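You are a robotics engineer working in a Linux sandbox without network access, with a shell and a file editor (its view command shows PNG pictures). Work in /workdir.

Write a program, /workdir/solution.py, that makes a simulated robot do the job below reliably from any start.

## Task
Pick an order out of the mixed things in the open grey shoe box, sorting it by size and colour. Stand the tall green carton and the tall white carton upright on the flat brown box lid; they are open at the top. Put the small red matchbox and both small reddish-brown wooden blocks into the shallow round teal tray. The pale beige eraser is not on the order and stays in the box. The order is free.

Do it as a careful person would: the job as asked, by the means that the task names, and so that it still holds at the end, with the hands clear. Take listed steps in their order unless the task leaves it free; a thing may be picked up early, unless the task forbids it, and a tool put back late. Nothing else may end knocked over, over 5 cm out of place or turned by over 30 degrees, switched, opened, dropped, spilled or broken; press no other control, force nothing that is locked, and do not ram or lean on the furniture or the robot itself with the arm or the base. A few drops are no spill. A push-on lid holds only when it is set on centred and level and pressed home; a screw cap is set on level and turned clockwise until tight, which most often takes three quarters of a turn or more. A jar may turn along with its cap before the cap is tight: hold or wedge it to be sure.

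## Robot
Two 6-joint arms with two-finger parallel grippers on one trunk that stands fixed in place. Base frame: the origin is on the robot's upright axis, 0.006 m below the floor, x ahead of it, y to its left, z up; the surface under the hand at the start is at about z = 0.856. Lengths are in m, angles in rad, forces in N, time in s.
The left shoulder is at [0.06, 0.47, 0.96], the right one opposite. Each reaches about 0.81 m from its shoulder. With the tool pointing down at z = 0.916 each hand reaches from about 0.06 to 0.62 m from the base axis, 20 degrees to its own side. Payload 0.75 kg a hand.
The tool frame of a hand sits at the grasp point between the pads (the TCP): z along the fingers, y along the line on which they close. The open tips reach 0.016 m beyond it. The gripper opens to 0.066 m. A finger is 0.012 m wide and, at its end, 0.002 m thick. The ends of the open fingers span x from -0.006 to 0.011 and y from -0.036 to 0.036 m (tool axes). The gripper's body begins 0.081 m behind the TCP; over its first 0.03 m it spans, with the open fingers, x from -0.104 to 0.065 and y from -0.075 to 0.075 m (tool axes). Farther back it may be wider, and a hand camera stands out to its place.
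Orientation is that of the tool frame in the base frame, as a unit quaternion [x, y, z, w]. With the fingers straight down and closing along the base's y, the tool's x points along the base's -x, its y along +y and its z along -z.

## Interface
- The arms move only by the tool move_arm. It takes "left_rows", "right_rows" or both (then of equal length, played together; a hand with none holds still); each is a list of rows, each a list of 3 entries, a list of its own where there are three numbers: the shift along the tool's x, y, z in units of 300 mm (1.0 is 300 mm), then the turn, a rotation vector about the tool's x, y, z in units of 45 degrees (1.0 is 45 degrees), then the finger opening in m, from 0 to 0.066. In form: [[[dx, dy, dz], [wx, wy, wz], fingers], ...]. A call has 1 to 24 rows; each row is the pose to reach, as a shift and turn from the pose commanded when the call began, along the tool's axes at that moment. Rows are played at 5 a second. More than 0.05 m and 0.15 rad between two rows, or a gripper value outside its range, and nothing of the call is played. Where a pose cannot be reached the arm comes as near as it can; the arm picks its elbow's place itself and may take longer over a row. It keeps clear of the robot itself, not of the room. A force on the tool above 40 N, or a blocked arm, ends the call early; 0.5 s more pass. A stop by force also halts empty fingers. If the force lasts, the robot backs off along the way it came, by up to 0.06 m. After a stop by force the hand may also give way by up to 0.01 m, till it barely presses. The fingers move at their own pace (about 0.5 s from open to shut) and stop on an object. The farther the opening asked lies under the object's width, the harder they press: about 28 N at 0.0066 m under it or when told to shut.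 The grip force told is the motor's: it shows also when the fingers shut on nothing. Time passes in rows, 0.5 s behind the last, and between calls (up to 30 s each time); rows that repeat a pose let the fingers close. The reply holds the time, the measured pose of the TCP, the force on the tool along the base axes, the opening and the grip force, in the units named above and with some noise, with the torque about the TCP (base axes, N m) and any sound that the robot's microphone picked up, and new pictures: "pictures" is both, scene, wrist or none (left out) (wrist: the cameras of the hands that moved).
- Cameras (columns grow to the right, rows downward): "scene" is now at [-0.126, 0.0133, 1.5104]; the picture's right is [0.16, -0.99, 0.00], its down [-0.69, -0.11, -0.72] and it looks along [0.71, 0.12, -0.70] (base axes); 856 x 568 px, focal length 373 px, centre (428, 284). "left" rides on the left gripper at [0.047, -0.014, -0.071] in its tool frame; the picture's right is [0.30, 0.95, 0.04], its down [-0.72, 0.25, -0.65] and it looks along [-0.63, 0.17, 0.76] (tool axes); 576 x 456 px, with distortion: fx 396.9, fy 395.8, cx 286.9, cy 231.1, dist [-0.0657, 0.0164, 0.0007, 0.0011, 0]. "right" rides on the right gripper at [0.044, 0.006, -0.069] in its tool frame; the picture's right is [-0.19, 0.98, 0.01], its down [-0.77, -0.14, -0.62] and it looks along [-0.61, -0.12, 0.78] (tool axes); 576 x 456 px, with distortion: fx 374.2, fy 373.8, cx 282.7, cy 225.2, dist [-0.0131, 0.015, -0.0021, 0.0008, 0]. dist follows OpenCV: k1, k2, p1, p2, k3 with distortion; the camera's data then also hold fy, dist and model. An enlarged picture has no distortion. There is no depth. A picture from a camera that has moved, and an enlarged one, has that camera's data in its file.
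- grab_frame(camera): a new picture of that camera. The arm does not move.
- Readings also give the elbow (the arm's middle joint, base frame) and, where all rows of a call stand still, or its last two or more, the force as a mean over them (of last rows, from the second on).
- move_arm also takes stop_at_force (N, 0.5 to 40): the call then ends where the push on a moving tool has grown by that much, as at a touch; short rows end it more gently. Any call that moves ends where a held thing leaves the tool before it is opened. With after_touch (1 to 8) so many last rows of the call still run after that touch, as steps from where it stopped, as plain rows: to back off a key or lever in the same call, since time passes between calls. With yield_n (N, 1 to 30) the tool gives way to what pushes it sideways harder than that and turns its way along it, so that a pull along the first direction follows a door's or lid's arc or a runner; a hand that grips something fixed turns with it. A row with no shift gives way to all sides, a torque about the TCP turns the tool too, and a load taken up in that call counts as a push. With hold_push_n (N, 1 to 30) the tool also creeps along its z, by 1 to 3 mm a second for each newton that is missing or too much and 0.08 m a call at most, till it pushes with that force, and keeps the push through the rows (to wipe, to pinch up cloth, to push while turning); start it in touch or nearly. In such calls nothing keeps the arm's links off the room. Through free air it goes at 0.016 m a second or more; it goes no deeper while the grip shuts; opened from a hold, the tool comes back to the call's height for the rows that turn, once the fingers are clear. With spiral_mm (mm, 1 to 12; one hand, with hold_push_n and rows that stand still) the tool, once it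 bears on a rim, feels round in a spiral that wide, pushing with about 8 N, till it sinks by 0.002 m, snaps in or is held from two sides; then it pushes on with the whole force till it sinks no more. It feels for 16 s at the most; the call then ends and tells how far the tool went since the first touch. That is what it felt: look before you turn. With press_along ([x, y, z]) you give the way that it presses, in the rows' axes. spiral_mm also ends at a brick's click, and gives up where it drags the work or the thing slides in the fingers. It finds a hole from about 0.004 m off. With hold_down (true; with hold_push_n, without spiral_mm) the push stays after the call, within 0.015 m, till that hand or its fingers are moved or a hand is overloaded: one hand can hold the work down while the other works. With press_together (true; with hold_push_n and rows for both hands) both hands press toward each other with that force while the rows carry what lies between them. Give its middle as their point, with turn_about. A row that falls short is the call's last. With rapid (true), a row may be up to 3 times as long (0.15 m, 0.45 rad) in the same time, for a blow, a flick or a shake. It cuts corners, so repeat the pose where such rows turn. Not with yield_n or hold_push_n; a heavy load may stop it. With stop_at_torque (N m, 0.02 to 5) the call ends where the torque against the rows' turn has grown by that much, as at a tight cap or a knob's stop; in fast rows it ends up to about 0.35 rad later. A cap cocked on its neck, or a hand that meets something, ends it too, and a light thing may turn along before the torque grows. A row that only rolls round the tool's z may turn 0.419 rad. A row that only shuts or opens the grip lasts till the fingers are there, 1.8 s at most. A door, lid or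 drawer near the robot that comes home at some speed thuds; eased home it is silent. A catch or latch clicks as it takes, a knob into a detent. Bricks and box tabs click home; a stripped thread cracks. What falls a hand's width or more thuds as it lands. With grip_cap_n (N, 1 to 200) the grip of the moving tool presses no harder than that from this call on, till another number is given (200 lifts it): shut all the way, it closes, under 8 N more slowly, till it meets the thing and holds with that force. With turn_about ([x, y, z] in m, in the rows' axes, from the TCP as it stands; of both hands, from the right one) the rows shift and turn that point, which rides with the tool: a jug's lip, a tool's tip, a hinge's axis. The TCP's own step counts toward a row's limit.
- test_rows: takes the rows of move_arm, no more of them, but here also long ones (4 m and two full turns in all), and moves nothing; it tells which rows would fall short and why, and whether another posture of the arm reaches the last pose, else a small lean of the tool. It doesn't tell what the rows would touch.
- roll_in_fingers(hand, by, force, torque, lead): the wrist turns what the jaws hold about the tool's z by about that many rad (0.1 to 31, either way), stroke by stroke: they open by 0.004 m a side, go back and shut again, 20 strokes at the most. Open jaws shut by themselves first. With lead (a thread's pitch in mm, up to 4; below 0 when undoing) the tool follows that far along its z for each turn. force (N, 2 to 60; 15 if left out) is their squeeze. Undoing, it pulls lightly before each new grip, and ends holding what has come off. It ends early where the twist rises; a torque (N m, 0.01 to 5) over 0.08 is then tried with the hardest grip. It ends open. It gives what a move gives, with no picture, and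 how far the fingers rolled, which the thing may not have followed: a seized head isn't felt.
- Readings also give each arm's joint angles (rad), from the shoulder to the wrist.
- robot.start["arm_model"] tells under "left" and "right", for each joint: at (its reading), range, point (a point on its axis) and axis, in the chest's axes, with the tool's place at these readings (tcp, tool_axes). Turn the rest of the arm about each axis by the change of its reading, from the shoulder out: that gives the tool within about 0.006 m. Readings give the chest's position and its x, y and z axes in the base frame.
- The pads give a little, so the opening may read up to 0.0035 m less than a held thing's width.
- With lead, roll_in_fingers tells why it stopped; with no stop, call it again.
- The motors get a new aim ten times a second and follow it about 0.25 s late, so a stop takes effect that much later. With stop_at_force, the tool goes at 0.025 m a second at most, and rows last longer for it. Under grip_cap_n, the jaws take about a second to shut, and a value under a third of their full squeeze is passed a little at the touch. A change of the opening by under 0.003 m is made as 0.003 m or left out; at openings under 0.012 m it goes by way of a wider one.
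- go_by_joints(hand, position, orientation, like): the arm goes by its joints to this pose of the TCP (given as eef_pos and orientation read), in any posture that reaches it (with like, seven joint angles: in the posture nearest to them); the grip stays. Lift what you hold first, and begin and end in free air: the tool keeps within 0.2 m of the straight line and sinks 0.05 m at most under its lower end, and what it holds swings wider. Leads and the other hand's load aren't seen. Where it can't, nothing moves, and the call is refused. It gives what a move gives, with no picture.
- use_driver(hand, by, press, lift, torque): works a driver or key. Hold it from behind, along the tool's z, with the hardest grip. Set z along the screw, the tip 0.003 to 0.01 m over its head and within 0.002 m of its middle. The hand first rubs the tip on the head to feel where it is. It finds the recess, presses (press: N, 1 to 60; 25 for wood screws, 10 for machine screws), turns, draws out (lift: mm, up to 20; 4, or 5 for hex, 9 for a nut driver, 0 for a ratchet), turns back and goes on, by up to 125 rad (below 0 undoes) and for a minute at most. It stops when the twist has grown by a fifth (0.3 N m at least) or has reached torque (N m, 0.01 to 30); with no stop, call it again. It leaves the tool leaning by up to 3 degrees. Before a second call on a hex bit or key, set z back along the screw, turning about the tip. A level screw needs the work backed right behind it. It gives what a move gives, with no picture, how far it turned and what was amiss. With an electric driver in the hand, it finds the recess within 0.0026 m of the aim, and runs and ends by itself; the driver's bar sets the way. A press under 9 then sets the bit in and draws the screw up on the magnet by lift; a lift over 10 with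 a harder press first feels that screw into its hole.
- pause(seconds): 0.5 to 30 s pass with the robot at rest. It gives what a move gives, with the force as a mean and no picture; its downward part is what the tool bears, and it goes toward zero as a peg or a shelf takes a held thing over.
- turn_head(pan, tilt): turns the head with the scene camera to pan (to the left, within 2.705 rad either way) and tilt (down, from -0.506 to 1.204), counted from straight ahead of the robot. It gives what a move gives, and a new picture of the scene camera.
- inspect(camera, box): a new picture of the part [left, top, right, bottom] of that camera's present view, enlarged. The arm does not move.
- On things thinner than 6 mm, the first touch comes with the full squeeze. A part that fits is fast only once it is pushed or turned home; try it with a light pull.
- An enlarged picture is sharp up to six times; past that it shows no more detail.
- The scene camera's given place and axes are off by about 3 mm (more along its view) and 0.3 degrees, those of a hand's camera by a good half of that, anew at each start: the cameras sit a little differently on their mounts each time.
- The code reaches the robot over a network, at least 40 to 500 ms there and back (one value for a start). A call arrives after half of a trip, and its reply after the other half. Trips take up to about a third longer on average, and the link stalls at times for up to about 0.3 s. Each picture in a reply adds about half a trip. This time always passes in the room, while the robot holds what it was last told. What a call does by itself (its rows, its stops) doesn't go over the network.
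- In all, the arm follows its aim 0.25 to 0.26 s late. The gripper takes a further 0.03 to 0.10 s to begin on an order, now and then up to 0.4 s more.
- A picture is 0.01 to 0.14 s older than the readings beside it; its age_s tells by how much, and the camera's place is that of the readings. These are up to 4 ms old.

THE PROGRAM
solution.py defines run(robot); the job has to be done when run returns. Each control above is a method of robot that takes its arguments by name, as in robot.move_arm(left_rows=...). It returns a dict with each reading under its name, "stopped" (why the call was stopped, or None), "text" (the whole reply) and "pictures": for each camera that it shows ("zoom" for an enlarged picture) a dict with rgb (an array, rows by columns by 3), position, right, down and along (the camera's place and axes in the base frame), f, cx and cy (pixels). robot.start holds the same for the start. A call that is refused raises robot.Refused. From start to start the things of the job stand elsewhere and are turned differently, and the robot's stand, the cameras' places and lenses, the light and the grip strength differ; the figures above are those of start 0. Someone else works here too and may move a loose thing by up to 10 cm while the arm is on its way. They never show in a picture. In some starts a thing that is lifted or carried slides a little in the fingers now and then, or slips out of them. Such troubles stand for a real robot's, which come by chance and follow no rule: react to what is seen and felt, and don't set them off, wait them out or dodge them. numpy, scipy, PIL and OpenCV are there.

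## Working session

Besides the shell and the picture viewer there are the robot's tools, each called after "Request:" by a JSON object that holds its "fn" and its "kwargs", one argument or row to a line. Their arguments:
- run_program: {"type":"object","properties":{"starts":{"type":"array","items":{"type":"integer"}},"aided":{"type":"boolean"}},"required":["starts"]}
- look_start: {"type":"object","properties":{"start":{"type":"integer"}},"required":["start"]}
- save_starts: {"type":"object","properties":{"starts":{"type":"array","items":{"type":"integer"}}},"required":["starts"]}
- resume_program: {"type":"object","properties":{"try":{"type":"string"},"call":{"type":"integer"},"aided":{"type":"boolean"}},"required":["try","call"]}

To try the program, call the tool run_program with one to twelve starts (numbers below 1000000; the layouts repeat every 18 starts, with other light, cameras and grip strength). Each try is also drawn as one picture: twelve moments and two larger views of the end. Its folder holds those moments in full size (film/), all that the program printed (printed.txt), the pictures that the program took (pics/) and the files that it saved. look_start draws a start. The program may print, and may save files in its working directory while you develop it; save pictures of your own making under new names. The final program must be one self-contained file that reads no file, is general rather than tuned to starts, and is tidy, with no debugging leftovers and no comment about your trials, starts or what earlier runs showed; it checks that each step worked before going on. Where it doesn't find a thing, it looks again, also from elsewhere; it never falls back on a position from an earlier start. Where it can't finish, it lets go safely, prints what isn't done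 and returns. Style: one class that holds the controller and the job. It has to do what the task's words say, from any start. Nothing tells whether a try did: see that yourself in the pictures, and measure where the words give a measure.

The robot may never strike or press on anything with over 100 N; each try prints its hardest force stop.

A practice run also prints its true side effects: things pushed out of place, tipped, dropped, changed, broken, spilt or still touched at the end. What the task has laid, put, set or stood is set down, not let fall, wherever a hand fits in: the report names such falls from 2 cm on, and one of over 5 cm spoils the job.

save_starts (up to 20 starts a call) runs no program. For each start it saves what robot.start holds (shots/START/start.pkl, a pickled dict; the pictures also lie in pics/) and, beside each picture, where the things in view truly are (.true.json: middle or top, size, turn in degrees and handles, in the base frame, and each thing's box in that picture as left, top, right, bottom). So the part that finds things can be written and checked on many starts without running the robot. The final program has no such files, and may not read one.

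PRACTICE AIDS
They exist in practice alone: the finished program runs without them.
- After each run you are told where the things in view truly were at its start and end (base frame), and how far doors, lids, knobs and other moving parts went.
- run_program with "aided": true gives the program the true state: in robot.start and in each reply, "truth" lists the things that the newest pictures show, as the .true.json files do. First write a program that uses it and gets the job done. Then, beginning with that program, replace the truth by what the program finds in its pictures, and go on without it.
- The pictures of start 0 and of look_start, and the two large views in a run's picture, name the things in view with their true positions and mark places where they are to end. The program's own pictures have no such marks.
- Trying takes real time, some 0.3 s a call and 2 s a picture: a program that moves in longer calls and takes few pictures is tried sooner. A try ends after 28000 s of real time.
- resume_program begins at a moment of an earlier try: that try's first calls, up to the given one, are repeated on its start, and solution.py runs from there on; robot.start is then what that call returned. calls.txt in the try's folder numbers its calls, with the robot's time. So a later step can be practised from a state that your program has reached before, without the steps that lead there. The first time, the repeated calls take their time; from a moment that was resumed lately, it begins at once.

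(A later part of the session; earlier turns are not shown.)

Request:
{"fn": "run_program", "kwargs": {
  "starts": [1010,1011,1012,1014,1015,1018,1019,1020,1022,1024,1025,1016]
}}

```text
start 1010: the program ran to its end; ended at 577 s after 227 calls; force stops 0; side effects: none; picture: runs/018_start1010/film.png
truly, at the start (base frame, m): pasta box middle [0.363, -0.01, 0.936], turned 175.0 degrees; box lid middle [0.351, 0.206, 0.859], turned -87.0 degrees; fragrant rice box middle [0.376, -0.092, 0.935], turned -178.0 degrees; matchbox middle [0.377, -0.19, 0.852], turned -63.0 degrees; teal lid top [0.38, -0.483, 0.845], turned -68.0 degrees; cedar block middle [0.444, -0.174, 0.855], turned 94.0 degrees; cedar block middle [0.318, -0.171, 0.855], turned 92.0 degrees; shoe box middle [0.371, -0.129, 0.901], turned -87.0 degrees; suede eraser middle [0.422, -0.247, 0.855], turned -87.0 degrees; tub lid middle [0.38, -0.483, 0.851], turned -68.0 degrees; left table drawer middle [0.422, 0.052, 0.74], slid to 0.0 (shut 0.0, open 0.32); lace end middle [0.659, -0.194, 0.897]; shoe tongue middle [0.683, -0.174, 0.934], turned to -1.1 degrees (shut 0.0, open 60.0); left sneaker's shoelace middle [0.633, -0.025, 0.869]; drinking glass middle [0.664, -0.383, 0.896], turned -87.0 degrees; serving spoon middle [0.586, -0.481, 0.907], turned -85.0 degrees
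truly, at the end (base frame, m): pasta box middle [0.353, 0.262, 0.967], turned 176.0 degrees; box lid middle [0.351, 0.206, 0.859], turned -87.0 degrees; fragrant rice box middle [0.357, 0.149, 0.966], turned -178.0 degrees; matchbox middle [0.423, -0.482, 0.852], turned -46.0 degrees; teal lid top [0.381, -0.483, 0.845], turned -68.0 degrees; cedar block middle [0.361, -0.516, 0.855], turned 154.0 degrees; cedar block middle [0.36, -0.447, 0.855], turned 62.0 degrees; tub lid middle [0.381, -0.483, 0.851], turned -68.0 degrees; serving spoon middle [0.586, -0.481, 0.907], turned -85.0 degrees; steel bowl middle [0.671, -0.504, 0.967], turned -87.0 degrees; suede eraser middle [0.422, -0.247, 0.855], turned -87.0 degrees; table spoon middle [0.601, -0.462, 0.864], turned -88.0 degrees; mesh scourer middle [0.602, -0.606, 0.886]; fork middle [0.612, -0.454, 0.863], turned 93.0 degrees; drinking glass middle [0.664, -0.383, 0.896], turned -87.0 degrees; wooden stirring paddle middle [0.67, -0.432, 0.907], turned -87.0 degrees
truly, parts that move: left table drawer slides from 0 (shut) to 320 (open) mm: 0 at the start, 0 to 0 on the way, 0 at the end; shoe tongue turns from 0 (shut) to 60 (open) degrees: -1.1 at the start, -1.1 to 0.1 on the way, -1.1 at the end; right eyelet flap turns from 0 (shut) to 95 (open) degrees: -0.4 at the start, -0.4 to -0.4 on the way, -0.4 at the end; shoe tongue turns from 0 (shut) to 60 (open) degrees: -1.1 at the start, -1.1 to -1.1 on the way, -1.1 at the end; shoe tongue turns from 0 (shut) to 60 (open) degrees: -0.2 at the start, -0.2 to -0.2 on the way, -0.2 at the end; shoe tongue turns from 0 (shut) to 60 (open) degrees: -1.1 at the start, -1.1 to -1.1 on the way, -1.1 at the end; shoe tongue turns from 0 (shut) to 60 (open) degrees: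 0.1 at the start, 0.1 to 0.1 on the way, 0.1 at the end; shoe tongue turns from 0 (shut) to 60 (open) degrees: 0 at the start, 0 to 0 on the way, 0 at the end
[118] Setback: the matchbox is not where it was
[227] The order is complete.

start 1011: the program ran to its end; ended at 522 s after 213 calls; force stops 0; side effects: none; picture: runs/018_start1011/film.png
truly, at the start (base frame, m): pasta box middle [0.373, -0.012, 0.962], turned 167.0 degrees; box lid middle [0.397, 0.206, 0.875], turned -95.0 degrees; fragrant rice box middle [0.363, -0.098, 0.947], turned 165.0 degrees; matchbox middle [0.381, -0.192, 0.868], turned -11.0 degrees; teal lid top [0.338, -0.46, 0.861], turned -51.0 degrees; cedar block middle [0.445, -0.167, 0.87], turned -83.0 degrees; cedar block middle [0.316, -0.175, 0.87], turned -105.0 degrees; suede eraser middle [0.412, -0.253, 0.871], turned -93.0 degrees; shoe box middle [0.374, -0.131, 0.917], turned -93.0 degrees; tub lid middle [0.338, -0.46, 0.867], turned -51.0 degrees; lace end middle [0.654, -0.225, 0.913]; shoe tongue middle [0.68, -0.206, 0.951], turned to -1.1 degrees (shut 0.0, open 60.0); drinking glass middle [0.64, -0.413, 0.912], turned -93.0 degrees; serving spoon middle [0.553, -0.503, 0.923], turned -91.0 degrees; left table drawer middle [0.442, 0.044, 0.757], slid to 0.0 (shut 0.0, open 0.32); wooden stirring paddle middle [0.641, -0.462, 0.923], turned -93.0 degrees
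truly, at the end (base frame, m): pasta box middle [0.4, 0.264, 0.993], turned 166.0 degrees; box lid middle [0.397, 0.206, 0.875], turned -95.0 degrees; fragrant rice box middle [0.388, 0.146, 0.978], turned 180.0 degrees; matchbox middle [0.39, -0.466, 0.868], turned -26.0 degrees; teal lid top [0.338, -0.46, 0.861], turned -51.0 degrees; cedar block middle [0.322, -0.504, 0.87], turned -23.0 degrees; cedar block middle [0.327, -0.432, 0.87], turned -119.0 degrees; tub lid middle [0.338, -0.46, 0.867], turned -51.0 degrees; serving spoon middle [0.553, -0.503, 0.923], turned -91.0 degrees; steel bowl middle [0.635, -0.534, 0.983], turned -93.0 degrees; table spoon middle [0.569, -0.485, 0.88], turned -94.0 degrees; mesh scourer middle [0.556, -0.629, 0.902]; suede eraser middle [0.415, -0.244, 0.871], turned -93.0 degrees; fork middle [0.581, -0.479, 0.879], turned 88.0 degrees; drinking glass middle [0.64, -0.413, 0.912], turned -93.0 degrees; wooden stirring paddle middle [0.641, -0.462, 0.923], turned -93.0 degrees
truly, parts that move: shoe tongue turns from 0 (shut) to 60 (open) degrees: -1.1 at the start, -1.1 to 0.1 on the way, -1.1 at the end; left table drawer slides from 0 (shut) to 320 (open) mm: 0 at the start, 0 to 0 on the way, 0 at the end; right table drawer slides from 0 (shut) to 320 (open) mm: 0 at the start, 0 to 0 on the way, 0 at the end; right eyelet flap turns from 0 (shut) to 95 (open) degrees: -0.4 at the start, -0.4 to -0.4 on the way, -0.4 at the end; shoe tongue turns from 0 (shut) to 60 (open) degrees: -1.1 at the start, -1.1 to -1.1 on the way, -1.1 at the end; shoe tongue turns from 0 (shut) to 60 (open) degrees: -0.3 at the start, -0.3 to -0.3 on the way, -0.3 at the end; shoe tongue turns from 0 (shut) to 60 (open) degrees: -1.1 at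 the start, -1.1 to -1.1 on the way, -1.1 at the end; shoe tongue turns from 0 (shut) to 60 (open) degrees: 0 at the start, 0 to 0 on the way, 0 at the end
[213] The order is complete.

start 1012: the program ran to its end; ended at 525 s after 213 calls; force stops 0; side effects: none; picture: runs/018_start1012/film.png
truly, at the start (base frame, m): pasta box middle [0.386, 0.029, 0.943], turned -166.0 degrees; box lid middle [0.377, 0.257, 0.86], turned -89.0 degrees; fragrant rice box middle [0.391, -0.041, 0.933], turned 15.0 degrees; matchbox middle [0.33, -0.124, 0.853], turned 146.0 degrees; teal lid top [0.362, -0.378, 0.846], turned 166.0 degrees; cedar block middle [0.448, -0.128, 0.855], turned 41.0 degrees; cedar block middle [0.394, -0.117, 0.855], turned -94.0 degrees; shoe box middle [0.389, -0.078, 0.902], turned -89.0 degrees; suede eraser middle [0.436, -0.197, 0.856], turned -89.0 degrees; tub lid middle [0.362, -0.378, 0.852], turned 166.0 degrees; left table drawer middle [0.444, 0.102, 0.742], slid to 0.0 (shut 0.0, open 0.32); lace end middle [0.675, -0.15, 0.898]; shoe tongue middle [0.7, -0.13, 0.935], turned to -1.1 degrees (shut 0.0, open 60.0); left sneaker's shoelace middle [0.644, 0.017, 0.87]
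truly, at the end (base frame, m): pasta box middle [0.359, 0.31, 0.974], turned -167.0 degrees; box lid middle [0.377, 0.257, 0.86], turned -89.0 degrees; fragrant rice box middle [0.376, 0.203, 0.964], turned 30.0 degrees; matchbox middle [0.34, -0.411, 0.853], turned 101.0 degrees; teal lid top [0.367, -0.375, 0.846], turned 166.0 degrees; cedar block middle [0.347, -0.334, 0.855], turned 78.0 degrees; cedar block middle [0.403, -0.376, 0.855], turned -109.0 degrees; tub lid middle [0.367, -0.375, 0.852], turned 166.0 degrees; serving spoon middle [0.595, -0.435, 0.908], turned -87.0 degrees; steel bowl middle [0.679, -0.46, 0.968], turned -89.0 degrees; mesh scourer middle [0.608, -0.561, 0.887]; table spoon middle [0.61, -0.417, 0.865], turned -90.0 degrees; suede eraser middle [0.439, -0.197, 0.856], turned -89.0 degrees; fork middle [0.621, -0.409, 0.864], turned 92.0 degrees
truly, parts that move: left table drawer slides from 0 (shut) to 320 (open) mm: 0 at the start, 0 to 0 on the way, 0 at the end; shoe tongue turns from 0 (shut) to 60 (open) degrees: -1.1 at the start, -1.1 to 0.1 on the way, -1.1 at the end; right eyelet flap turns from 0 (shut) to 95 (open) degrees: -0.4 at the start, -0.4 to -0.4 on the way, -0.4 at the end; shoe tongue turns from 0 (shut) to 60 (open) degrees: -1.1 at the start, -1.1 to -1.1 on the way, -1.1 at the end; shoe tongue turns from 0 (shut) to 60 (open) degrees: -1.1 at the start, -1.1 to -1.1 on the way, -1.1 at the end; shoe tongue turns from 0 (shut) to 60 (open) degrees: -0.3 at the start, -0.3 to -0.3 on the way, -0.3 at the end; shoe tongue turns from 0 (shut) to 60 (open) degrees: 0.1 at the start, 0.1 to 0.1 on the way, 0.1 at the end; shoe tongue turns from 0 (shut) to 60 (open) degrees: 0 at the start, 0 to 0 on the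 way, 0 at the end
[213] The order is complete.

start 1014: the program ran to its end; ended at 567 s after 237 calls; force stops 0; side effects: none; picture: runs/018_start1014/film.png
truly, at the start (base frame, m): pasta box middle [0.368, 0.021, 0.944], turned -168.0 degrees; box lid middle [0.344, 0.24, 0.869], turned -84.0 degrees; fragrant rice box middle [0.388, -0.058, 0.935], turned -172.0 degrees; matchbox middle [0.334, -0.138, 0.862], turned 96.0 degrees; teal lid top [0.436, -0.455, 0.855], turned -5.0 degrees; cedar block middle [0.46, -0.113, 0.866], turned -80.0 degrees; cedar block middle [0.393, -0.131, 0.866], turned 156.0 degrees; shoe box middle [0.384, -0.092, 0.912], turned -84.0 degrees; suede eraser middle [0.442, -0.207, 0.865], turned -84.0 degrees; left table drawer middle [0.424, 0.091, 0.751], slid to 0.0 (shut 0.0, open 0.32); tub lid middle [0.436, -0.455, 0.862], turned -5.0 degrees; left sneaker's shoelace middle [0.633, 0.032, 0.88]; lace end middle [0.676, -0.14, 0.908]; shoe tongue middle [0.698, -0.118, 0.945], turned to -1.1 degrees (shut 0.0, open 60.0)
truly, at the end (base frame, m): pasta box middle [0.343, 0.292, 0.975], turned -168.0 degrees; box lid middle [0.344, 0.24, 0.869], turned -84.0 degrees; fragrant rice box middle [0.354, 0.183, 0.966], turned -158.0 degrees; matchbox middle [0.414, -0.42, 0.862], turned 35.0 degrees; teal lid top [0.438, -0.455, 0.855], turned -5.0 degrees; cedar block middle [0.417, -0.488, 0.866], turned -82.0 degrees; cedar block middle [0.481, -0.453, 0.866], turned 155.0 degrees; tub lid middle [0.438, -0.455, 0.862], turned -5.0 degrees; serving spoon middle [0.62, -0.431, 0.918], turned -82.0 degrees; suede eraser middle [0.441, -0.217, 0.865], turned -85.0 degrees; lace end middle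 [0.673, 0.422, 0.924]; shoe tongue middle [0.707, 0.404, 0.978], turned to 0.1 degrees (shut 0.0, open 60.0); steel bowl middle [0.706, -0.448, 0.978], turned -84.0 degrees; mesh scourer middle [0.644, -0.555, 0.897]; lace end middle [0.682, 0.376, 0.923]
truly, parts that move: left table drawer slides from 0 (shut) to 320 (open) mm: 0 at the start, 0 to 0 on the way, 0 at the end; shoe tongue turns from 0 (shut) to 60 (open) degrees: -1.1 at the start, -1.1 to 0.1 on the way, 0.1 at the end; right eyelet flap turns from 0 (shut) to 95 (open) degrees: -0.4 at the start, -0.4 to -0.4 on the way, -0.4 at the end; shoe tongue turns from 0 (shut) to 60 (open) degrees: 0.1 at the start, 0.1 to 0.1 on the way, 0.1 at the end; shoe tongue turns from 0 (shut) to 60 (open) degrees: 0 at the start, 0 to 0 on the way, 0 at the end; shoe tongue turns from 0 (shut) to 60 (open) degrees: -1.1 at the start, -1.1 to -1.1 on the way, -1.1 at the end; shoe tongue turns from 0 (shut) to 60 (open) degrees: -1.1 at the start, -1.1 to -1.1 on the way, -1.1 at the end; left eyelet flap turns from 0 (shut) to 95 (open) degrees: -0.5 at the start, -0.5 to -0.5 on the way, -0.5 at the end
[163] Setback: the fingers have missed the block
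[237] The order is complete.

start 1015: the program ran to its end; ended at 556 s after 226 calls; force stops 0; side effects: none; picture: runs/018_start1015/film.png
truly, at the start (base frame, m): pasta box middle [0.339, 0.015, 0.961], turned 174.0 degrees; box lid middle [0.343, 0.237, 0.872], turned -93.0 degrees; fragrant rice box middle [0.346, -0.071, 0.946], turned -179.0 degrees; matchbox middle [0.34, -0.131, 0.866], turned 179.0 degrees; teal lid top [0.358, -0.432, 0.858], turned -167.0 degrees; cedar block middle [0.407, -0.153, 0.868], turned 107.0 degrees; cedar block middle [0.284, -0.154, 0.868], turned 97.0 degrees; shoe box middle [0.336, -0.105, 0.915], turned -91.0 degrees; suede eraser middle [0.377, -0.226, 0.868], turned -91.0 degrees; tub lid middle [0.358, -0.432, 0.865], turned -167.0 degrees; lace end middle [0.618, -0.19, 0.911]; left table drawer middle [0.399, 0.071, 0.754], slid to 0.0 (shut 0.0, open 0.32); shoe tongue middle [0.644, -0.172, 0.948], turned to -1.1 degrees (shut 0.0, open 60.0); left sneaker's shoelace middle [0.596, -0.031, 0.882]; drinking glass middle [0.61, -0.379, 0.909], turned -92.0 degrees; lace end middle [0.664, -0.133, 0.907]
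truly, at the end (base frame, m): pasta box middle [0.351, 0.294, 0.992], turned 174.0 degrees; box lid middle [0.344, 0.237, 0.872], turned -93.0 degrees; fragrant rice box middle [0.345, 0.181, 0.977], turned -180.0 degrees; matchbox middle [0.404, -0.431, 0.866], turned 137.0 degrees; teal lid top [0.359, -0.432, 0.858], turned -167.0 degrees; cedar block middle [0.346, -0.467, 0.868], turned 136.0 degrees; cedar block middle [0.335, -0.396, 0.868], turned 65.0 degrees; serving spoon middle [0.525, -0.472, 0.921], turned -89.0 degrees; tub lid middle [0.359, -0.432, 0.865], turned -167.0 degrees; steel bowl middle [0.609, -0.5, 0.981], turned -91.0 degrees; mesh scourer middle [0.533, -0.598, 0.9]; table spoon middle [0.541, -0.454, 0.877], turned -92.0 degrees; suede eraser middle [0.38, -0.236, 0.868], turned -92.0 degrees; wooden stirring paddle middle [0.612, -0.428, 0.92], turned -91.0 degrees; drinking glass middle [0.61, -0.379, 0.909], turned -92.0 degrees; plastic salad plate middle [0.677, -0.544, 0.97], turned -91.0 degrees
truly, parts that move: left table drawer slides from 0 (shut) to 320 (open) mm: 0 at the start, 0 to 0 on the way, 0 at the end; shoe tongue turns from 0 (shut) to 60 (open) degrees: -1.1 at the start, -1.1 to 0.1 on the way, -1.1 at the end; shoe tongue turns from 0 (shut) to 60 (open) degrees: -1.1 at the start, -1.1 to -1.1 on the way, -1.1 at the end; shoe tongue turns from 0 (shut) to 60 (open) degrees: -1.1 at the start, -1.1 to -1.1 on the way, -1.1 at the end; right eyelet flap turns from 0 (shut) to 95 (open) degrees: -0.4 at the start, -0.4 to -0.4 on the way, -0.4 at the end; shoe tongue turns from 0 (shut) to 60 (open) degrees: -0.3 at the start, -0.3 to -0.3 on the way, -0.3 at the end; left eyelet flap turns from 0 (shut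) to 95 (open) degrees: -0.6 at the start, -0.6 to -0.6 on the way, -0.6 at the end; right table drawer slides from 0 (shut) to 320 (open) mm: 0 at the start, 0 to 0 on the way, 0 at the end
[119] Setback: the matchbox is not where it was
[226] The order is complete.

start 1018: the program ran to its end; ended at 508 s after 232 calls; force stops 0; side effects: none; picture: runs/018_start1018/film.png
truly, at the start (base frame, m): pasta box middle [0.4, 0.042, 0.953], turned 179.0 degrees; box lid middle [0.37, 0.259, 0.869], turned -87.0 degrees; fragrant rice box middle [0.4, -0.041, 0.945], turned 172.0 degrees; matchbox middle [0.402, -0.114, 0.862], turned -114.0 degrees; teal lid top [0.412, -0.372, 0.855], turned -104.0 degrees; cedar block middle [0.468, -0.116, 0.865], turned -12.0 degrees; cedar block middle [0.339, -0.127, 0.865], turned 85.0 degrees; shoe box middle [0.395, -0.075, 0.911], turned -87.0 degrees; suede eraser middle [0.447, -0.192, 0.865], turned -87.0 degrees; tub lid middle [0.412, -0.372, 0.862], turned -104.0 degrees; lace end middle [0.684, -0.136, 0.908]; shoe tongue middle [0.708, -0.115, 0.945], turned to -1.1 degrees (shut 0.0, open 60.0); drinking glass middle [0.691, -0.325, 0.906], turned -87.0 degrees
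truly, at the end (base frame, m): pasta box middle [0.369, 0.316, 0.984], turned 179.0 degrees; box lid middle [0.37, 0.259, 0.869], turned -87.0 degrees; fragrant rice box middle [0.378, 0.201, 0.976], turned -173.0 degrees; matchbox middle [0.394, -0.413, 0.862], turned -100.0 degrees; teal lid top [0.413, -0.372, 0.855], turned -104.0 degrees; cedar block middle [0.458, -0.375, 0.865], turned -11.0 degrees; cedar block middle [0.395, -0.343, 0.865], turned 85.0 degrees; tub lid middle [0.413, -0.372, 0.862], turned -104.0 degrees; serving spoon middle [0.615, -0.424, 0.918], turned -85.0 degrees; steel bowl middle [0.7, -0.445, 0.977], turned -87.0 degrees; mesh scourer middle [0.633, -0.549, 0.896]; suede eraser middle [0.447, -0.19, 0.865], turned -86.0 degrees
truly, parts that move: shoe tongue turns from 0 (shut) to 60 (open) degrees: -1.1 at the start, -1.1 to 0.1 on the way, -1.1 at the end; upper cupboard door turns from 0 (shut) to 105 (open) degrees: 0 at the start, 0 to 0 on the way, 0 at the end; right eyelet flap turns from 0 (shut) to 95 (open) degrees: -0.4 at the start, -0.4 to -0.4 on the way, -0.4 at the end; left table drawer slides from 0 (shut) to 320 (open) mm: 0 at the start, 0 to 0 on the way, 0 at the end; shoe tongue turns from 0 (shut) to 60 (open) degrees: -1.1 at the start, -1.1 to -1.1 on the way, -1.1 at the end; shoe tongue turns from 0 (shut) to 60 (open) degrees: -0.2 at the start, -0.2 to -0.2 on the way, -0.2 at the end; shoe tongue turns from 0 (shut) to 60 (open) degrees: -1.1 at the start, -1.1 to -1.1 on the way, -1.1 at the end; shoe tongue turns from 0 (shut) to 60 (open) degrees: 0.1 at the start, 0.1 to 0.1 on the way, 0.1 at the end
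[154] Setback: the matchbox is not where it was
[232] The order is complete.

start 1019: the program ran to its end; ended at 489 s after 221 calls; force stops 0; side effects: none; picture: runs/018_start1019/film.png
truly, at the start (base frame, m): pasta box middle [0.368, -0.018, 0.948], turned 2.0 degrees; box lid middle [0.354, 0.204, 0.871], turned -86.0 degrees; fragrant rice box middle [0.394, -0.1, 0.945], turned -160.0 degrees; teal lid top [0.364, -0.43, 0.857], turned 88.0 degrees; cedar block middle [0.446, -0.173, 0.868], turned 165.0 degrees; cedar block middle [0.38, -0.181, 0.868], turned -95.0 degrees; suede eraser middle [0.436, -0.247, 0.867], turned -86.0 degrees; tub lid middle [0.364, -0.43, 0.864], turned 88.0 degrees; shoe box middle [0.383, -0.13, 0.913], turned -86.0 degrees; shoe tongue middle [0.723, 0.355, 0.98], turned to 0.1 degrees (shut 0.0, open 60.0); serving spoon middle [0.607, -0.477, 0.92], turned -84.0 degrees; lace end middle [0.696, 0.328, 0.925]; drinking glass middle [0.682, -0.377, 0.908], turned -86.0 degrees; lace end middle [0.673, -0.188, 0.91]; shoe tongue middle [0.696, -0.167, 0.947], turned to -1.1 degrees (shut 0.0, open 60.0); wooden stirring paddle middle [0.689, -0.425, 0.919], turned -86.0 degrees
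truly, at the end (base frame, m): pasta box middle [0.35, 0.255, 0.978], turned 2.0 degrees; box lid middle [0.354, 0.204, 0.871], turned -86.0 degrees; fragrant rice box middle [0.36, 0.146, 0.976], turned -174.0 degrees; matchbox middle [0.349, -0.473, 0.864], turned -141.0 degrees; teal lid top [0.366, -0.43, 0.857], turned 88.0 degrees; cedar block middle [0.354, -0.397, 0.868], turned 156.0 degrees; cedar block middle [0.414, -0.434, 0.868], turned -139.0 degrees; tub lid middle [0.366, -0.43, 0.864], turned 88.0 degrees; serving spoon middle [0.607, -0.477, 0.92], turned -84.0 degrees; suede eraser middle [0.443, -0.233, 0.867], turned -85.0 degrees; steel bowl middle [0.693, -0.497, 0.979], turned -86.0 degrees; mesh scourer middle [0.626, -0.602, 0.898]; fork middle [0.632, -0.449, 0.875], turned 95.0 degrees; lace end middle [0.689, 0.374, 0.925]
truly, parts that move: shoe tongue turns from 0 (shut) to 60 (open) degrees: 0.1 at the start, 0.1 to 0.1 on the way, 0.1 at the end; shoe tongue turns from 0 (shut) to 60 (open) degrees: -1.1 at the start, -1.1 to -1.1 on the way, -1.1 at the end; shoe tongue turns from 0 (shut) to 60 (open) degrees: -1.1 at the start, -1.1 to 0.1 on the way, -1.1 at the end; left table drawer slides from 0 (shut) to 320 (open) mm: 0 at the start, 0 to 0 on the way, 0 at the end; right eyelet flap turns from 0 (shut) to 95 (open) degrees: -0.6 at the start, -0.6 to -0.6 on the way, -0.6 at the end; shoe tongue turns from 0 (shut) to 60 (open) degrees: 0 at the start, 0 to 0 on the way, 0 at the end; shoe tongue turns from 0 (shut) to 60 (open) degrees: -0.3 at the start, -0.3 to -0.3 on the way, -0.3 at the end; left eyelet flap turns from 0 (shut) to 95 (open) degrees: -0.6 at the start, -0.6 to -0.6 on the way, -0.6 at the end
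[117] Setback: the block is not where it was
[221] The order is complete.

start 1020: the program ran to its end; ended at 492 s after 209 calls; force stops 0; side effects: none; picture: runs/018_start1020/film.png
truly, at the start (base frame, m): pasta box middle [0.337, 0.027, 0.944], turned -177.0 degrees; box lid middle [0.32, 0.233, 0.865], turned -89.0 degrees; fragrant rice box middle [0.34, -0.07, 0.934], turned 11.0 degrees; matchbox middle [0.333, -0.158, 0.858], turned -95.0 degrees; teal lid top [0.318, -0.442, 0.851], turned 24.0 degrees; cedar block middle [0.393, -0.128, 0.862], turned 177.0 degrees; suede eraser middle [0.375, -0.221, 0.861], turned -89.0 degrees; shoe box middle [0.329, -0.101, 0.908], turned -89.0 degrees; tub lid middle [0.318, -0.442, 0.858], turned 24.0 degrees; lace end middle [0.615, -0.176, 0.904]; shoe tongue middle [0.639, -0.156, 0.941], turned to -1.1 degrees (shut 0.0, open 60.0); drinking glass middle [0.613, -0.365, 0.902], turned -89.0 degrees; left table drawer middle [0.385, 0.077, 0.747], slid to 0.0 (shut 0.0, open 0.32); serving spoon middle [0.533, -0.461, 0.914], turned -87.0 degrees; left sneaker's shoelace middle [0.587, 0.0, 0.876]; wooden stirring paddle middle [0.618, -0.414, 0.913], turned -89.0 degrees
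truly, at the end (base frame, m): pasta box middle [0.322, 0.288, 0.974], turned -177.0 degrees; box lid middle [0.32, 0.233, 0.865], turned -89.0 degrees; fragrant rice box middle [0.321, 0.176, 0.964], turned 10.0 degrees; matchbox middle [0.299, -0.406, 0.858], turned -94.0 degrees; teal lid top [0.318, -0.443, 0.851], turned 24.0 degrees; cedar block middle [0.366, -0.445, 0.862], turned 162.0 degrees; cedar block middle [0.3, -0.481, 0.862], turned 147.0 degrees; serving spoon middle [0.533, -0.461, 0.914], turned -87.0 degrees; tub lid middle [0.318, -0.443, 0.858], turned 24.0 degrees; steel bowl middle [0.617, -0.486, 0.974], turned -89.0 degrees; mesh scourer middle [0.545, -0.586, 0.893]; table spoon middle [0.548, -0.442, 0.87], turned -90.0 degrees; fork middle [0.559, -0.435, 0.869], turned 92.0 degrees; wooden stirring paddle middle [0.618, -0.414, 0.913], turned -89.0 degrees; drinking glass middle [0.613, -0.365, 0.902], turned -89.0 degrees; suede eraser middle [0.37, -0.214, 0.861], turned -89.0 degrees
truly, parts that move: shoe tongue turns from 0 (shut) to 60 (open) degrees: -1.1 at the start, -1.1 to 0.1 on the way, -1.1 at the end; left table drawer slides from 0 (shut) to 320 (open) mm: 0 at the start, 0 to 0 on the way, 0 at the end; shoe tongue turns from 0 (shut) to 60 (open) degrees: -1.1 at the start, -1.1 to -1.1 on the way, -1.1 at the end; shoe tongue turns from 0 (shut) to 60 (open) degrees: -1.1 at the start, -1.1 to -1.1 on the way, -1.1 at the end; shoe tongue turns from 0 (shut) to 60 (open) degrees: 0.1 at the start, 0.1 to 0.1 on the way, 0.1 at the end; right eyelet flap turns from 0 (shut) to 95 (open) degrees: -0.6 at the start, -0.6 to -0.6 on the way, -0.6 at the end; shoe tongue turns from 0 (shut) to 60 (open) degrees: -0.3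 at the start, -0.3 to -0.3 on the way, -0.3 at the end; shoe tongue turns from 0 (shut) to 60 (open) degrees: 0 at the start, 0 to 0 on the way, 0 at the end
[209] The order is complete.

start 1022: the program ran to its end; ended at 591 s after 235 calls; force stops 0; side effects: none; picture: runs/018_start1022/film.png
truly, at the start (base frame, m): pasta box middle [0.36, -0.016, 0.945], turned 167.0 degrees; box lid middle [0.384, 0.204, 0.863], turned -95.0 degrees; fragrant rice box middle [0.372, -0.099, 0.933], turned -2.0 degrees; matchbox middle [0.301, -0.163, 0.856], turned 72.0 degrees; teal lid top [0.327, -0.551, 0.849], turned 13.0 degrees; cedar block middle [0.436, -0.176, 0.859], turned -5.0 degrees; cedar block middle [0.374, -0.18, 0.859], turned -117.0 degrees; shoe box middle [0.361, -0.138, 0.905], turned -95.0 degrees; suede eraser middle [0.396, -0.262, 0.859], turned -94.0 degrees; lace end middle [0.639, -0.239, 0.901]; shoe tongue middle [0.665, -0.222, 0.938], turned to -1.1 degrees (shut 0.0, open 60.0); left table drawer middle [0.433, 0.034, 0.744], slid to 0.0 (shut 0.0, open 0.32); left sneaker's shoelace middle [0.62, -0.075, 0.873]; drinking glass middle [0.62, -0.427, 0.9], turned -95.0 degrees; lace end middle [0.688, -0.184, 0.898]; lace end middle [0.696, -0.307, 0.901]
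truly, at the end (base frame, m): pasta box middle [0.393, 0.257, 0.976], turned 167.0 degrees; box lid middle [0.384, 0.204, 0.863], turned -95.0 degrees; fragrant rice box middle [0.379, 0.145, 0.964], turned -2.0 degrees; matchbox middle [0.308, -0.518, 0.856], turned 72.0 degrees; teal lid top [0.329, -0.551, 0.849], turned 13.0 degrees; cedar block middle [0.305, -0.593, 0.86], turned 25.0 degrees; cedar block middle [0.372, -0.554, 0.86], turned -130.0 degrees; serving spoon middle [0.531, -0.515, 0.911], turned -92.0 degrees; tub lid middle [0.329, -0.551, 0.855], turned 13.0 degrees; steel bowl middle [0.613, -0.548, 0.971], turned -94.0 degrees; suede eraser middle [0.396, -0.257, 0.859], turned -95.0 degrees; mesh scourer middle [0.532, -0.641, 0.89]; drinking glass middle [0.62, -0.427, 0.9], turned -95.0 degrees; wooden stirring paddle middle [0.62, -0.476, 0.911], turned -94.0 degrees; plastic salad plate middle [0.678, -0.595, 0.961], turned -94.0 degrees; plastic dinner plate middle [0.706, -0.597, 0.973], turned -94.0 degrees
truly, parts that move: shoe tongue turns from 0 (shut) to 60 (open) degrees: -1.1 at the start, -1.1 to 0.1 on the way, -1.1 at the end; left table drawer slides from 0 (shut) to 320 (open) mm: 0 at the start, 0 to 0 on the way, 0 at the end; shoe tongue turns from 0 (shut) to 60 (open) degrees: -1.1 at the start, -1.1 to -1.1 on the way, -1.1 at the end; shoe tongue turns from 0 (shut) to 60 (open) degrees: -1.1 at the start, -1.1 to -1.1 on the way, -1.1 at the end; right eyelet flap turns from 0 (shut) to 95 (open) degrees: -0.4 at the start, -0.4 to -0.4 on the way, -0.4 at the end; shoe tongue turns from 0 (shut) to 60 (open) degrees: -0.3 at the start, -0.3 to -0.3 on the way, -0.3 at the end; shoe tongue turns from 0 (shut)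 to 60 (open) degrees: 0.1 at the start, 0.1 to 0.1 on the way, 0.1 at the end; shoe tongue turns from 0 (shut) to 60 (open) degrees: 0 at the start, 0 to 0 on the way, 0 at the end
[193] Setback: the matchbox is not where it was
[235] The order is complete.

start 1024: the program ran to its end; ended at 496 s after 222 calls; force stops 0; side effects: none; picture: runs/018_start1024/film.png
truly, at the start (base frame, m): pasta box middle [0.402, 0.031, 0.942], turned 177.0 degrees; box lid middle [0.375, 0.246, 0.866], turned -87.0 degrees; fragrant rice box middle [0.405, -0.05, 0.933], turned -165.0 degrees; matchbox middle [0.471, -0.133, 0.859], turned -8.0 degrees; teal lid top [0.423, -0.427, 0.852], turned -108.0 degrees; cedar block middle [0.41, -0.144, 0.863], turned -72.0 degrees; cedar block middle [0.348, -0.155, 0.863], turned -87.0 degrees; suede eraser middle [0.453, -0.206, 0.862], turned -87.0 degrees; shoe box middle [0.4, -0.088, 0.908], turned -87.0 degrees; tub lid middle [0.423, -0.427, 0.859], turned -108.0 degrees; left table drawer middle [0.448, 0.093, 0.748], slid to 0.0 (shut 0.0, open 0.32); lace end middle [0.69, -0.149, 0.905]; serving spoon middle [0.621, -0.438, 0.915], turned -85.0 degrees; drinking glass middle [0.697, -0.338, 0.903], turned -87.0 degrees; shoe tongue middle [0.713, -0.128, 0.942], turned to -1.1 degrees (shut 0.0, open 60.0); wooden stirring paddle middle [0.704, -0.387, 0.914], turned -87.0 degrees
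truly, at the end (base frame, m): pasta box middle [0.373, 0.3, 0.973], turned 177.0 degrees; box lid middle [0.375, 0.246, 0.866], turned -87.0 degrees; fragrant rice box middle [0.38, 0.188, 0.964], turned 180.0 degrees; matchbox middle [0.465, -0.424, 0.859], turned -8.0 degrees; teal lid top [0.424, -0.426, 0.852], turned -108.0 degrees; cedar block middle [0.403, -0.463, 0.863], turned -73.0 degrees; cedar block middle [0.402, -0.391, 0.863], turned -132.0 degrees; tub lid middle [0.424, -0.426, 0.859], turned -108.0 degrees; serving spoon middle [0.621, -0.438, 0.915], turned -85.0 degrees; steel bowl middle [0.706, -0.459, 0.974], turned -87.0 degrees; suede eraser middle [0.453, -0.205, 0.862], turned -87.0 degrees; mesh scourer middle [0.639, -0.562, 0.893]
truly, parts that move: left table drawer slides from 0 (shut) to 320 (open) mm: 0 at the start, 0 to 0 on the way, 0 at the end; shoe tongue turns from 0 (shut) to 60 (open) degrees: -1.1 at the start, -1.1 to 0.1 on the way, -1.1 at the end; right eyelet flap turns from 0 (shut) to 95 (open) degrees: -0.4 at the start, -0.4 to -0.4 on the way, -0.4 at the end; shoe tongue turns from 0 (shut) to 60 (open) degrees: -1.1 at the start, -1.1 to -1.1 on the way, -1.1 at the end; shoe tongue turns from 0 (shut) to 60 (open) degrees: -0.2 at the start, -0.2 to -0.2 on the way, -0.2 at the end; shoe tongue turns from 0 (shut) to 60 (open) degrees: 0.1 at the start, 0.1 to 0.1 on the way, 0.1 at the end; shoe tongue turns from 0 (shut) to 60 (open) degrees: 0 at the start, 0 to 0 on the way, 0 at the end; shoe tongue turns from 0 (shut) to 60 (open) degrees: -1.1 at the start, -1.1 to -1.1 on the way, -1.1 at the end
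[222] The order is complete.

start 1025: the program ran to its end; ended at 394 s after 187 calls; force stops 0; side effects: none; picture: runs/018_start1025/film.png
truly, at the start (base frame, m): pasta box middle [0.347, -0.057, 0.956], turned -20.0 degrees; box lid middle [0.349, 0.164, 0.872], turned -92.0 degrees; fragrant rice box middle [0.349, -0.139, 0.95], turned 178.0 degrees; teal lid top [0.327, -0.471, 0.858], turned -112.0 degrees; cedar block middle [0.409, -0.224, 0.869], turned 70.0 degrees; cedar block middle [0.346, -0.211, 0.869], turned -150.0 degrees; serving spoon middle [0.529, -0.54, 0.921], turned -90.0 degrees; tub lid middle [0.327, -0.471, 0.865], turned -112.0 degrees; steel bowl middle [0.611, -0.569, 0.981], turned -92.0 degrees; suede eraser middle [0.383, -0.293, 0.868], turned -92.0 degrees; fork middle [0.556, -0.515, 0.876], turned 89.0 degrees; drinking glass middle [0.614, -0.448, 0.91], turned -92.0 degrees; wooden stirring paddle middle [0.616, -0.497, 0.92], turned -92.0 degrees; mesh scourer middle [0.534, -0.666, 0.9]; lace end middle [0.624, -0.259, 0.911]; lace end middle [0.682, -0.368, 0.911]
truly, at the end (base frame, m): pasta box middle [0.351, 0.222, 0.987], turned -20.0 degrees; box lid middle [0.35, 0.164, 0.872], turned -92.0 degrees; fragrant rice box middle [0.347, 0.081, 0.981], turned -152.0 degrees; matchbox middle [0.311, -0.438, 0.865], turned -121.0 degrees; teal lid top [0.328, -0.471, 0.858], turned -112.0 degrees; cedar block middle [0.31, -0.507, 0.869], turned 146.0 degrees; cedar block middle [0.372, -0.469, 0.869], turned -133.0 degrees; tub lid middle [0.328, -0.471, 0.865], turned -112.0 degrees; serving spoon middle [0.529, -0.54, 0.921], turned -90.0 degrees; steel bowl middle [0.611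, -0.569, 0.981], turned -92.0 degrees; suede eraser middle [0.385, -0.298, 0.868], turned -92.0 degrees; table spoon middle [0.544, -0.522, 0.878], turned -93.0 degrees; fork middle [0.556, -0.515, 0.876], turned 89.0 degrees; plastic tumbler middle [0.613, -0.569, 0.937], turned -92.0 degrees; drinking glass middle [0.614, -0.448, 0.91], turned -92.0 degrees; wooden stirring paddle middle [0.616, -0.497, 0.92], turned -92.0 degrees
truly, parts that move: shoe tongue turns from 0 (shut) to 60 (open) degrees: -1.1 at the start, -1.1 to -0.3 on the way, -1.1 at the end; left table drawer slides from 0 (shut) to 320 (open) mm: 0 at the start, 0 to 0 on the way, 0 at the end; right eyelet flap turns from 0 (shut) to 95 (open) degrees: -0.4 at the start, -0.4 to -0.4 on the way, -0.4 at the end; left eyelet flap turns from 0 (shut) to 95 (open) degrees: -0.5 at the start, -0.5 to -0.5 on the way, -0.5 at the end; shoe tongue turns from 0 (shut) to 60 (open) degrees: -1.1 at the start, -1.1 to -1.1 on the way, -1.1 at the end; shoe tongue turns from 0 (shut) to 60 (open) degrees: -0.3 at the start, -0.3 to -0.3 on the way, -0.3 at the end; right table drawer slides from 0 (shut) to 320 (open) mm: 0 at the start, 0 to 0 on the way, 0 at the end
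[187] The order is complete.

start 1016: the program ran to its end; ended at 896 s after 326 calls; force stops 8, the hardest at 67 N; side effects: shoe box was pushed out of place; picture: runs/018_start1016/film.png
truly, at the start (base frame, m): pasta box middle [0.42, 0.125, 0.952], turned -13.0 degrees; box lid middle [0.442, 0.354, 0.864], turned -94.0 degrees; fragrant rice box middle [0.414, 0.048, 0.929], turned 160.0 degrees; matchbox middle [0.355, -0.018, 0.857], turned 78.0 degrees; teal lid top [0.397, -0.364, 0.85], turned -175.0 degrees; cedar block middle [0.412, -0.036, 0.86], turned -158.0 degrees; cedar block middle [0.484, -0.017, 0.86], turned 123.0 degrees; shoe box middle [0.41, 0.01, 0.906], turned -96.0 degrees; suede eraser middle [0.443, -0.114, 0.86], turned -96.0 degrees; left table drawer middle [0.485, 0.182, 0.746], slid to 0.0 (shut 0.0, open 0.32); tub lid middle [0.397, -0.364, 0.857], turned -175.0 degrees; left sneaker's shoelace middle [0.689, 0.066, 0.874]; lace end middle [0.686, -0.095, 0.903]
truly, at the end (base frame, m): pasta box middle [0.449, 0.409, 0.982], turned 17.0 degrees; box lid middle [0.443, 0.354, 0.864], turned -94.0 degrees; fragrant rice box middle [0.441, 0.265, 0.959], turned 175.0 degrees; matchbox middle [0.404, -0.151, 0.857], turned 104.0 degrees; teal lid top [0.397, -0.364, 0.85], turned -175.0 degrees; cedar block middle [0.443, -0.364, 0.86], turned -127.0 degrees; cedar block middle [0.382, -0.328, 0.86], turned 84.0 degrees; serving spoon middle [0.573, -0.369, 0.913], turned -94.0 degrees; tub lid middle [0.397, -0.364, 0.857], turned -175.0 degrees; mesh scourer middle [0.571, -0.495, 0.891]; steel bowl middle [0.654, -0.403, 0.972], turned -96.0 degrees; plastic salad plate middle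 [0.718, -0.452, 0.962], turned -96.0 degrees; right table drawer middle [0.427, -0.417, 0.746], slid to 0.0 (shut 0.0, open 0.32)
truly, parts that move: left table drawer slides from 0 (shut) to 320 (open) mm: 0 at the start, 0 to 0 on the way, 0 at the end; right table drawer slides from 0 (shut) to 320 (open) mm: 0 at the start, 0 to 0 on the way, 0 at the end; shoe tongue turns from 0 (shut) to 60 (open) degrees: -1.1 at the start, -1.1 to 0.1 on the way, -1.1 at the end; shoe tongue turns from 0 (shut) to 60 (open) degrees: 0.1 at the start, 0.1 to 0.1 on the way, 0.1 at the end; shoe tongue turns from 0 (shut) to 60 (open) degrees: 0 at the start, 0 to 0 on the way, 0 at the end; left eyelet flap turns from 0 (shut) to 95 (open) degrees: -0.6 at the start, -0.6 to -0.6 on the way, -0.6 at the end; right eyelet flap turns from 0 (shut) to 95 (open) degrees: -0.4 at the start, -0.4 to -0.4 on the way, -0.4 at the end; shoe tongue turns from 0 (shut) to 60 (open) degrees: -1.1 at the start, -1.1 to -1.1 on the way, -1.1 at the end
[124] Setback: the matchbox is not where it was
[176] Setback: the fingers have missed the matchbox
[190] Setback: the right arm stopped: stopped in row 13 (right hand): the force on the tool passed its li
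[198] Setback: the right arm stopped: stopped in row 16 (right hand): the force on the tool passed its li
[225] Setback: the fingers do not get down around the matchbox
[234] Setback: the right arm stopped: stopped in row 16 (right hand): the force on the tool passed its li
[261] Setback: the fingers do not get down around the matchbox
[287] Setback: the fingers do not get down around the matchbox
[295] Setback: the right arm stopped: stopped in row 14 (right hand): the force on the tool passed its li
[323] Setback: the fingers do not get down around the matchbox
[326] Not done: only 2 of the 3 small things are seen in the tray.
```

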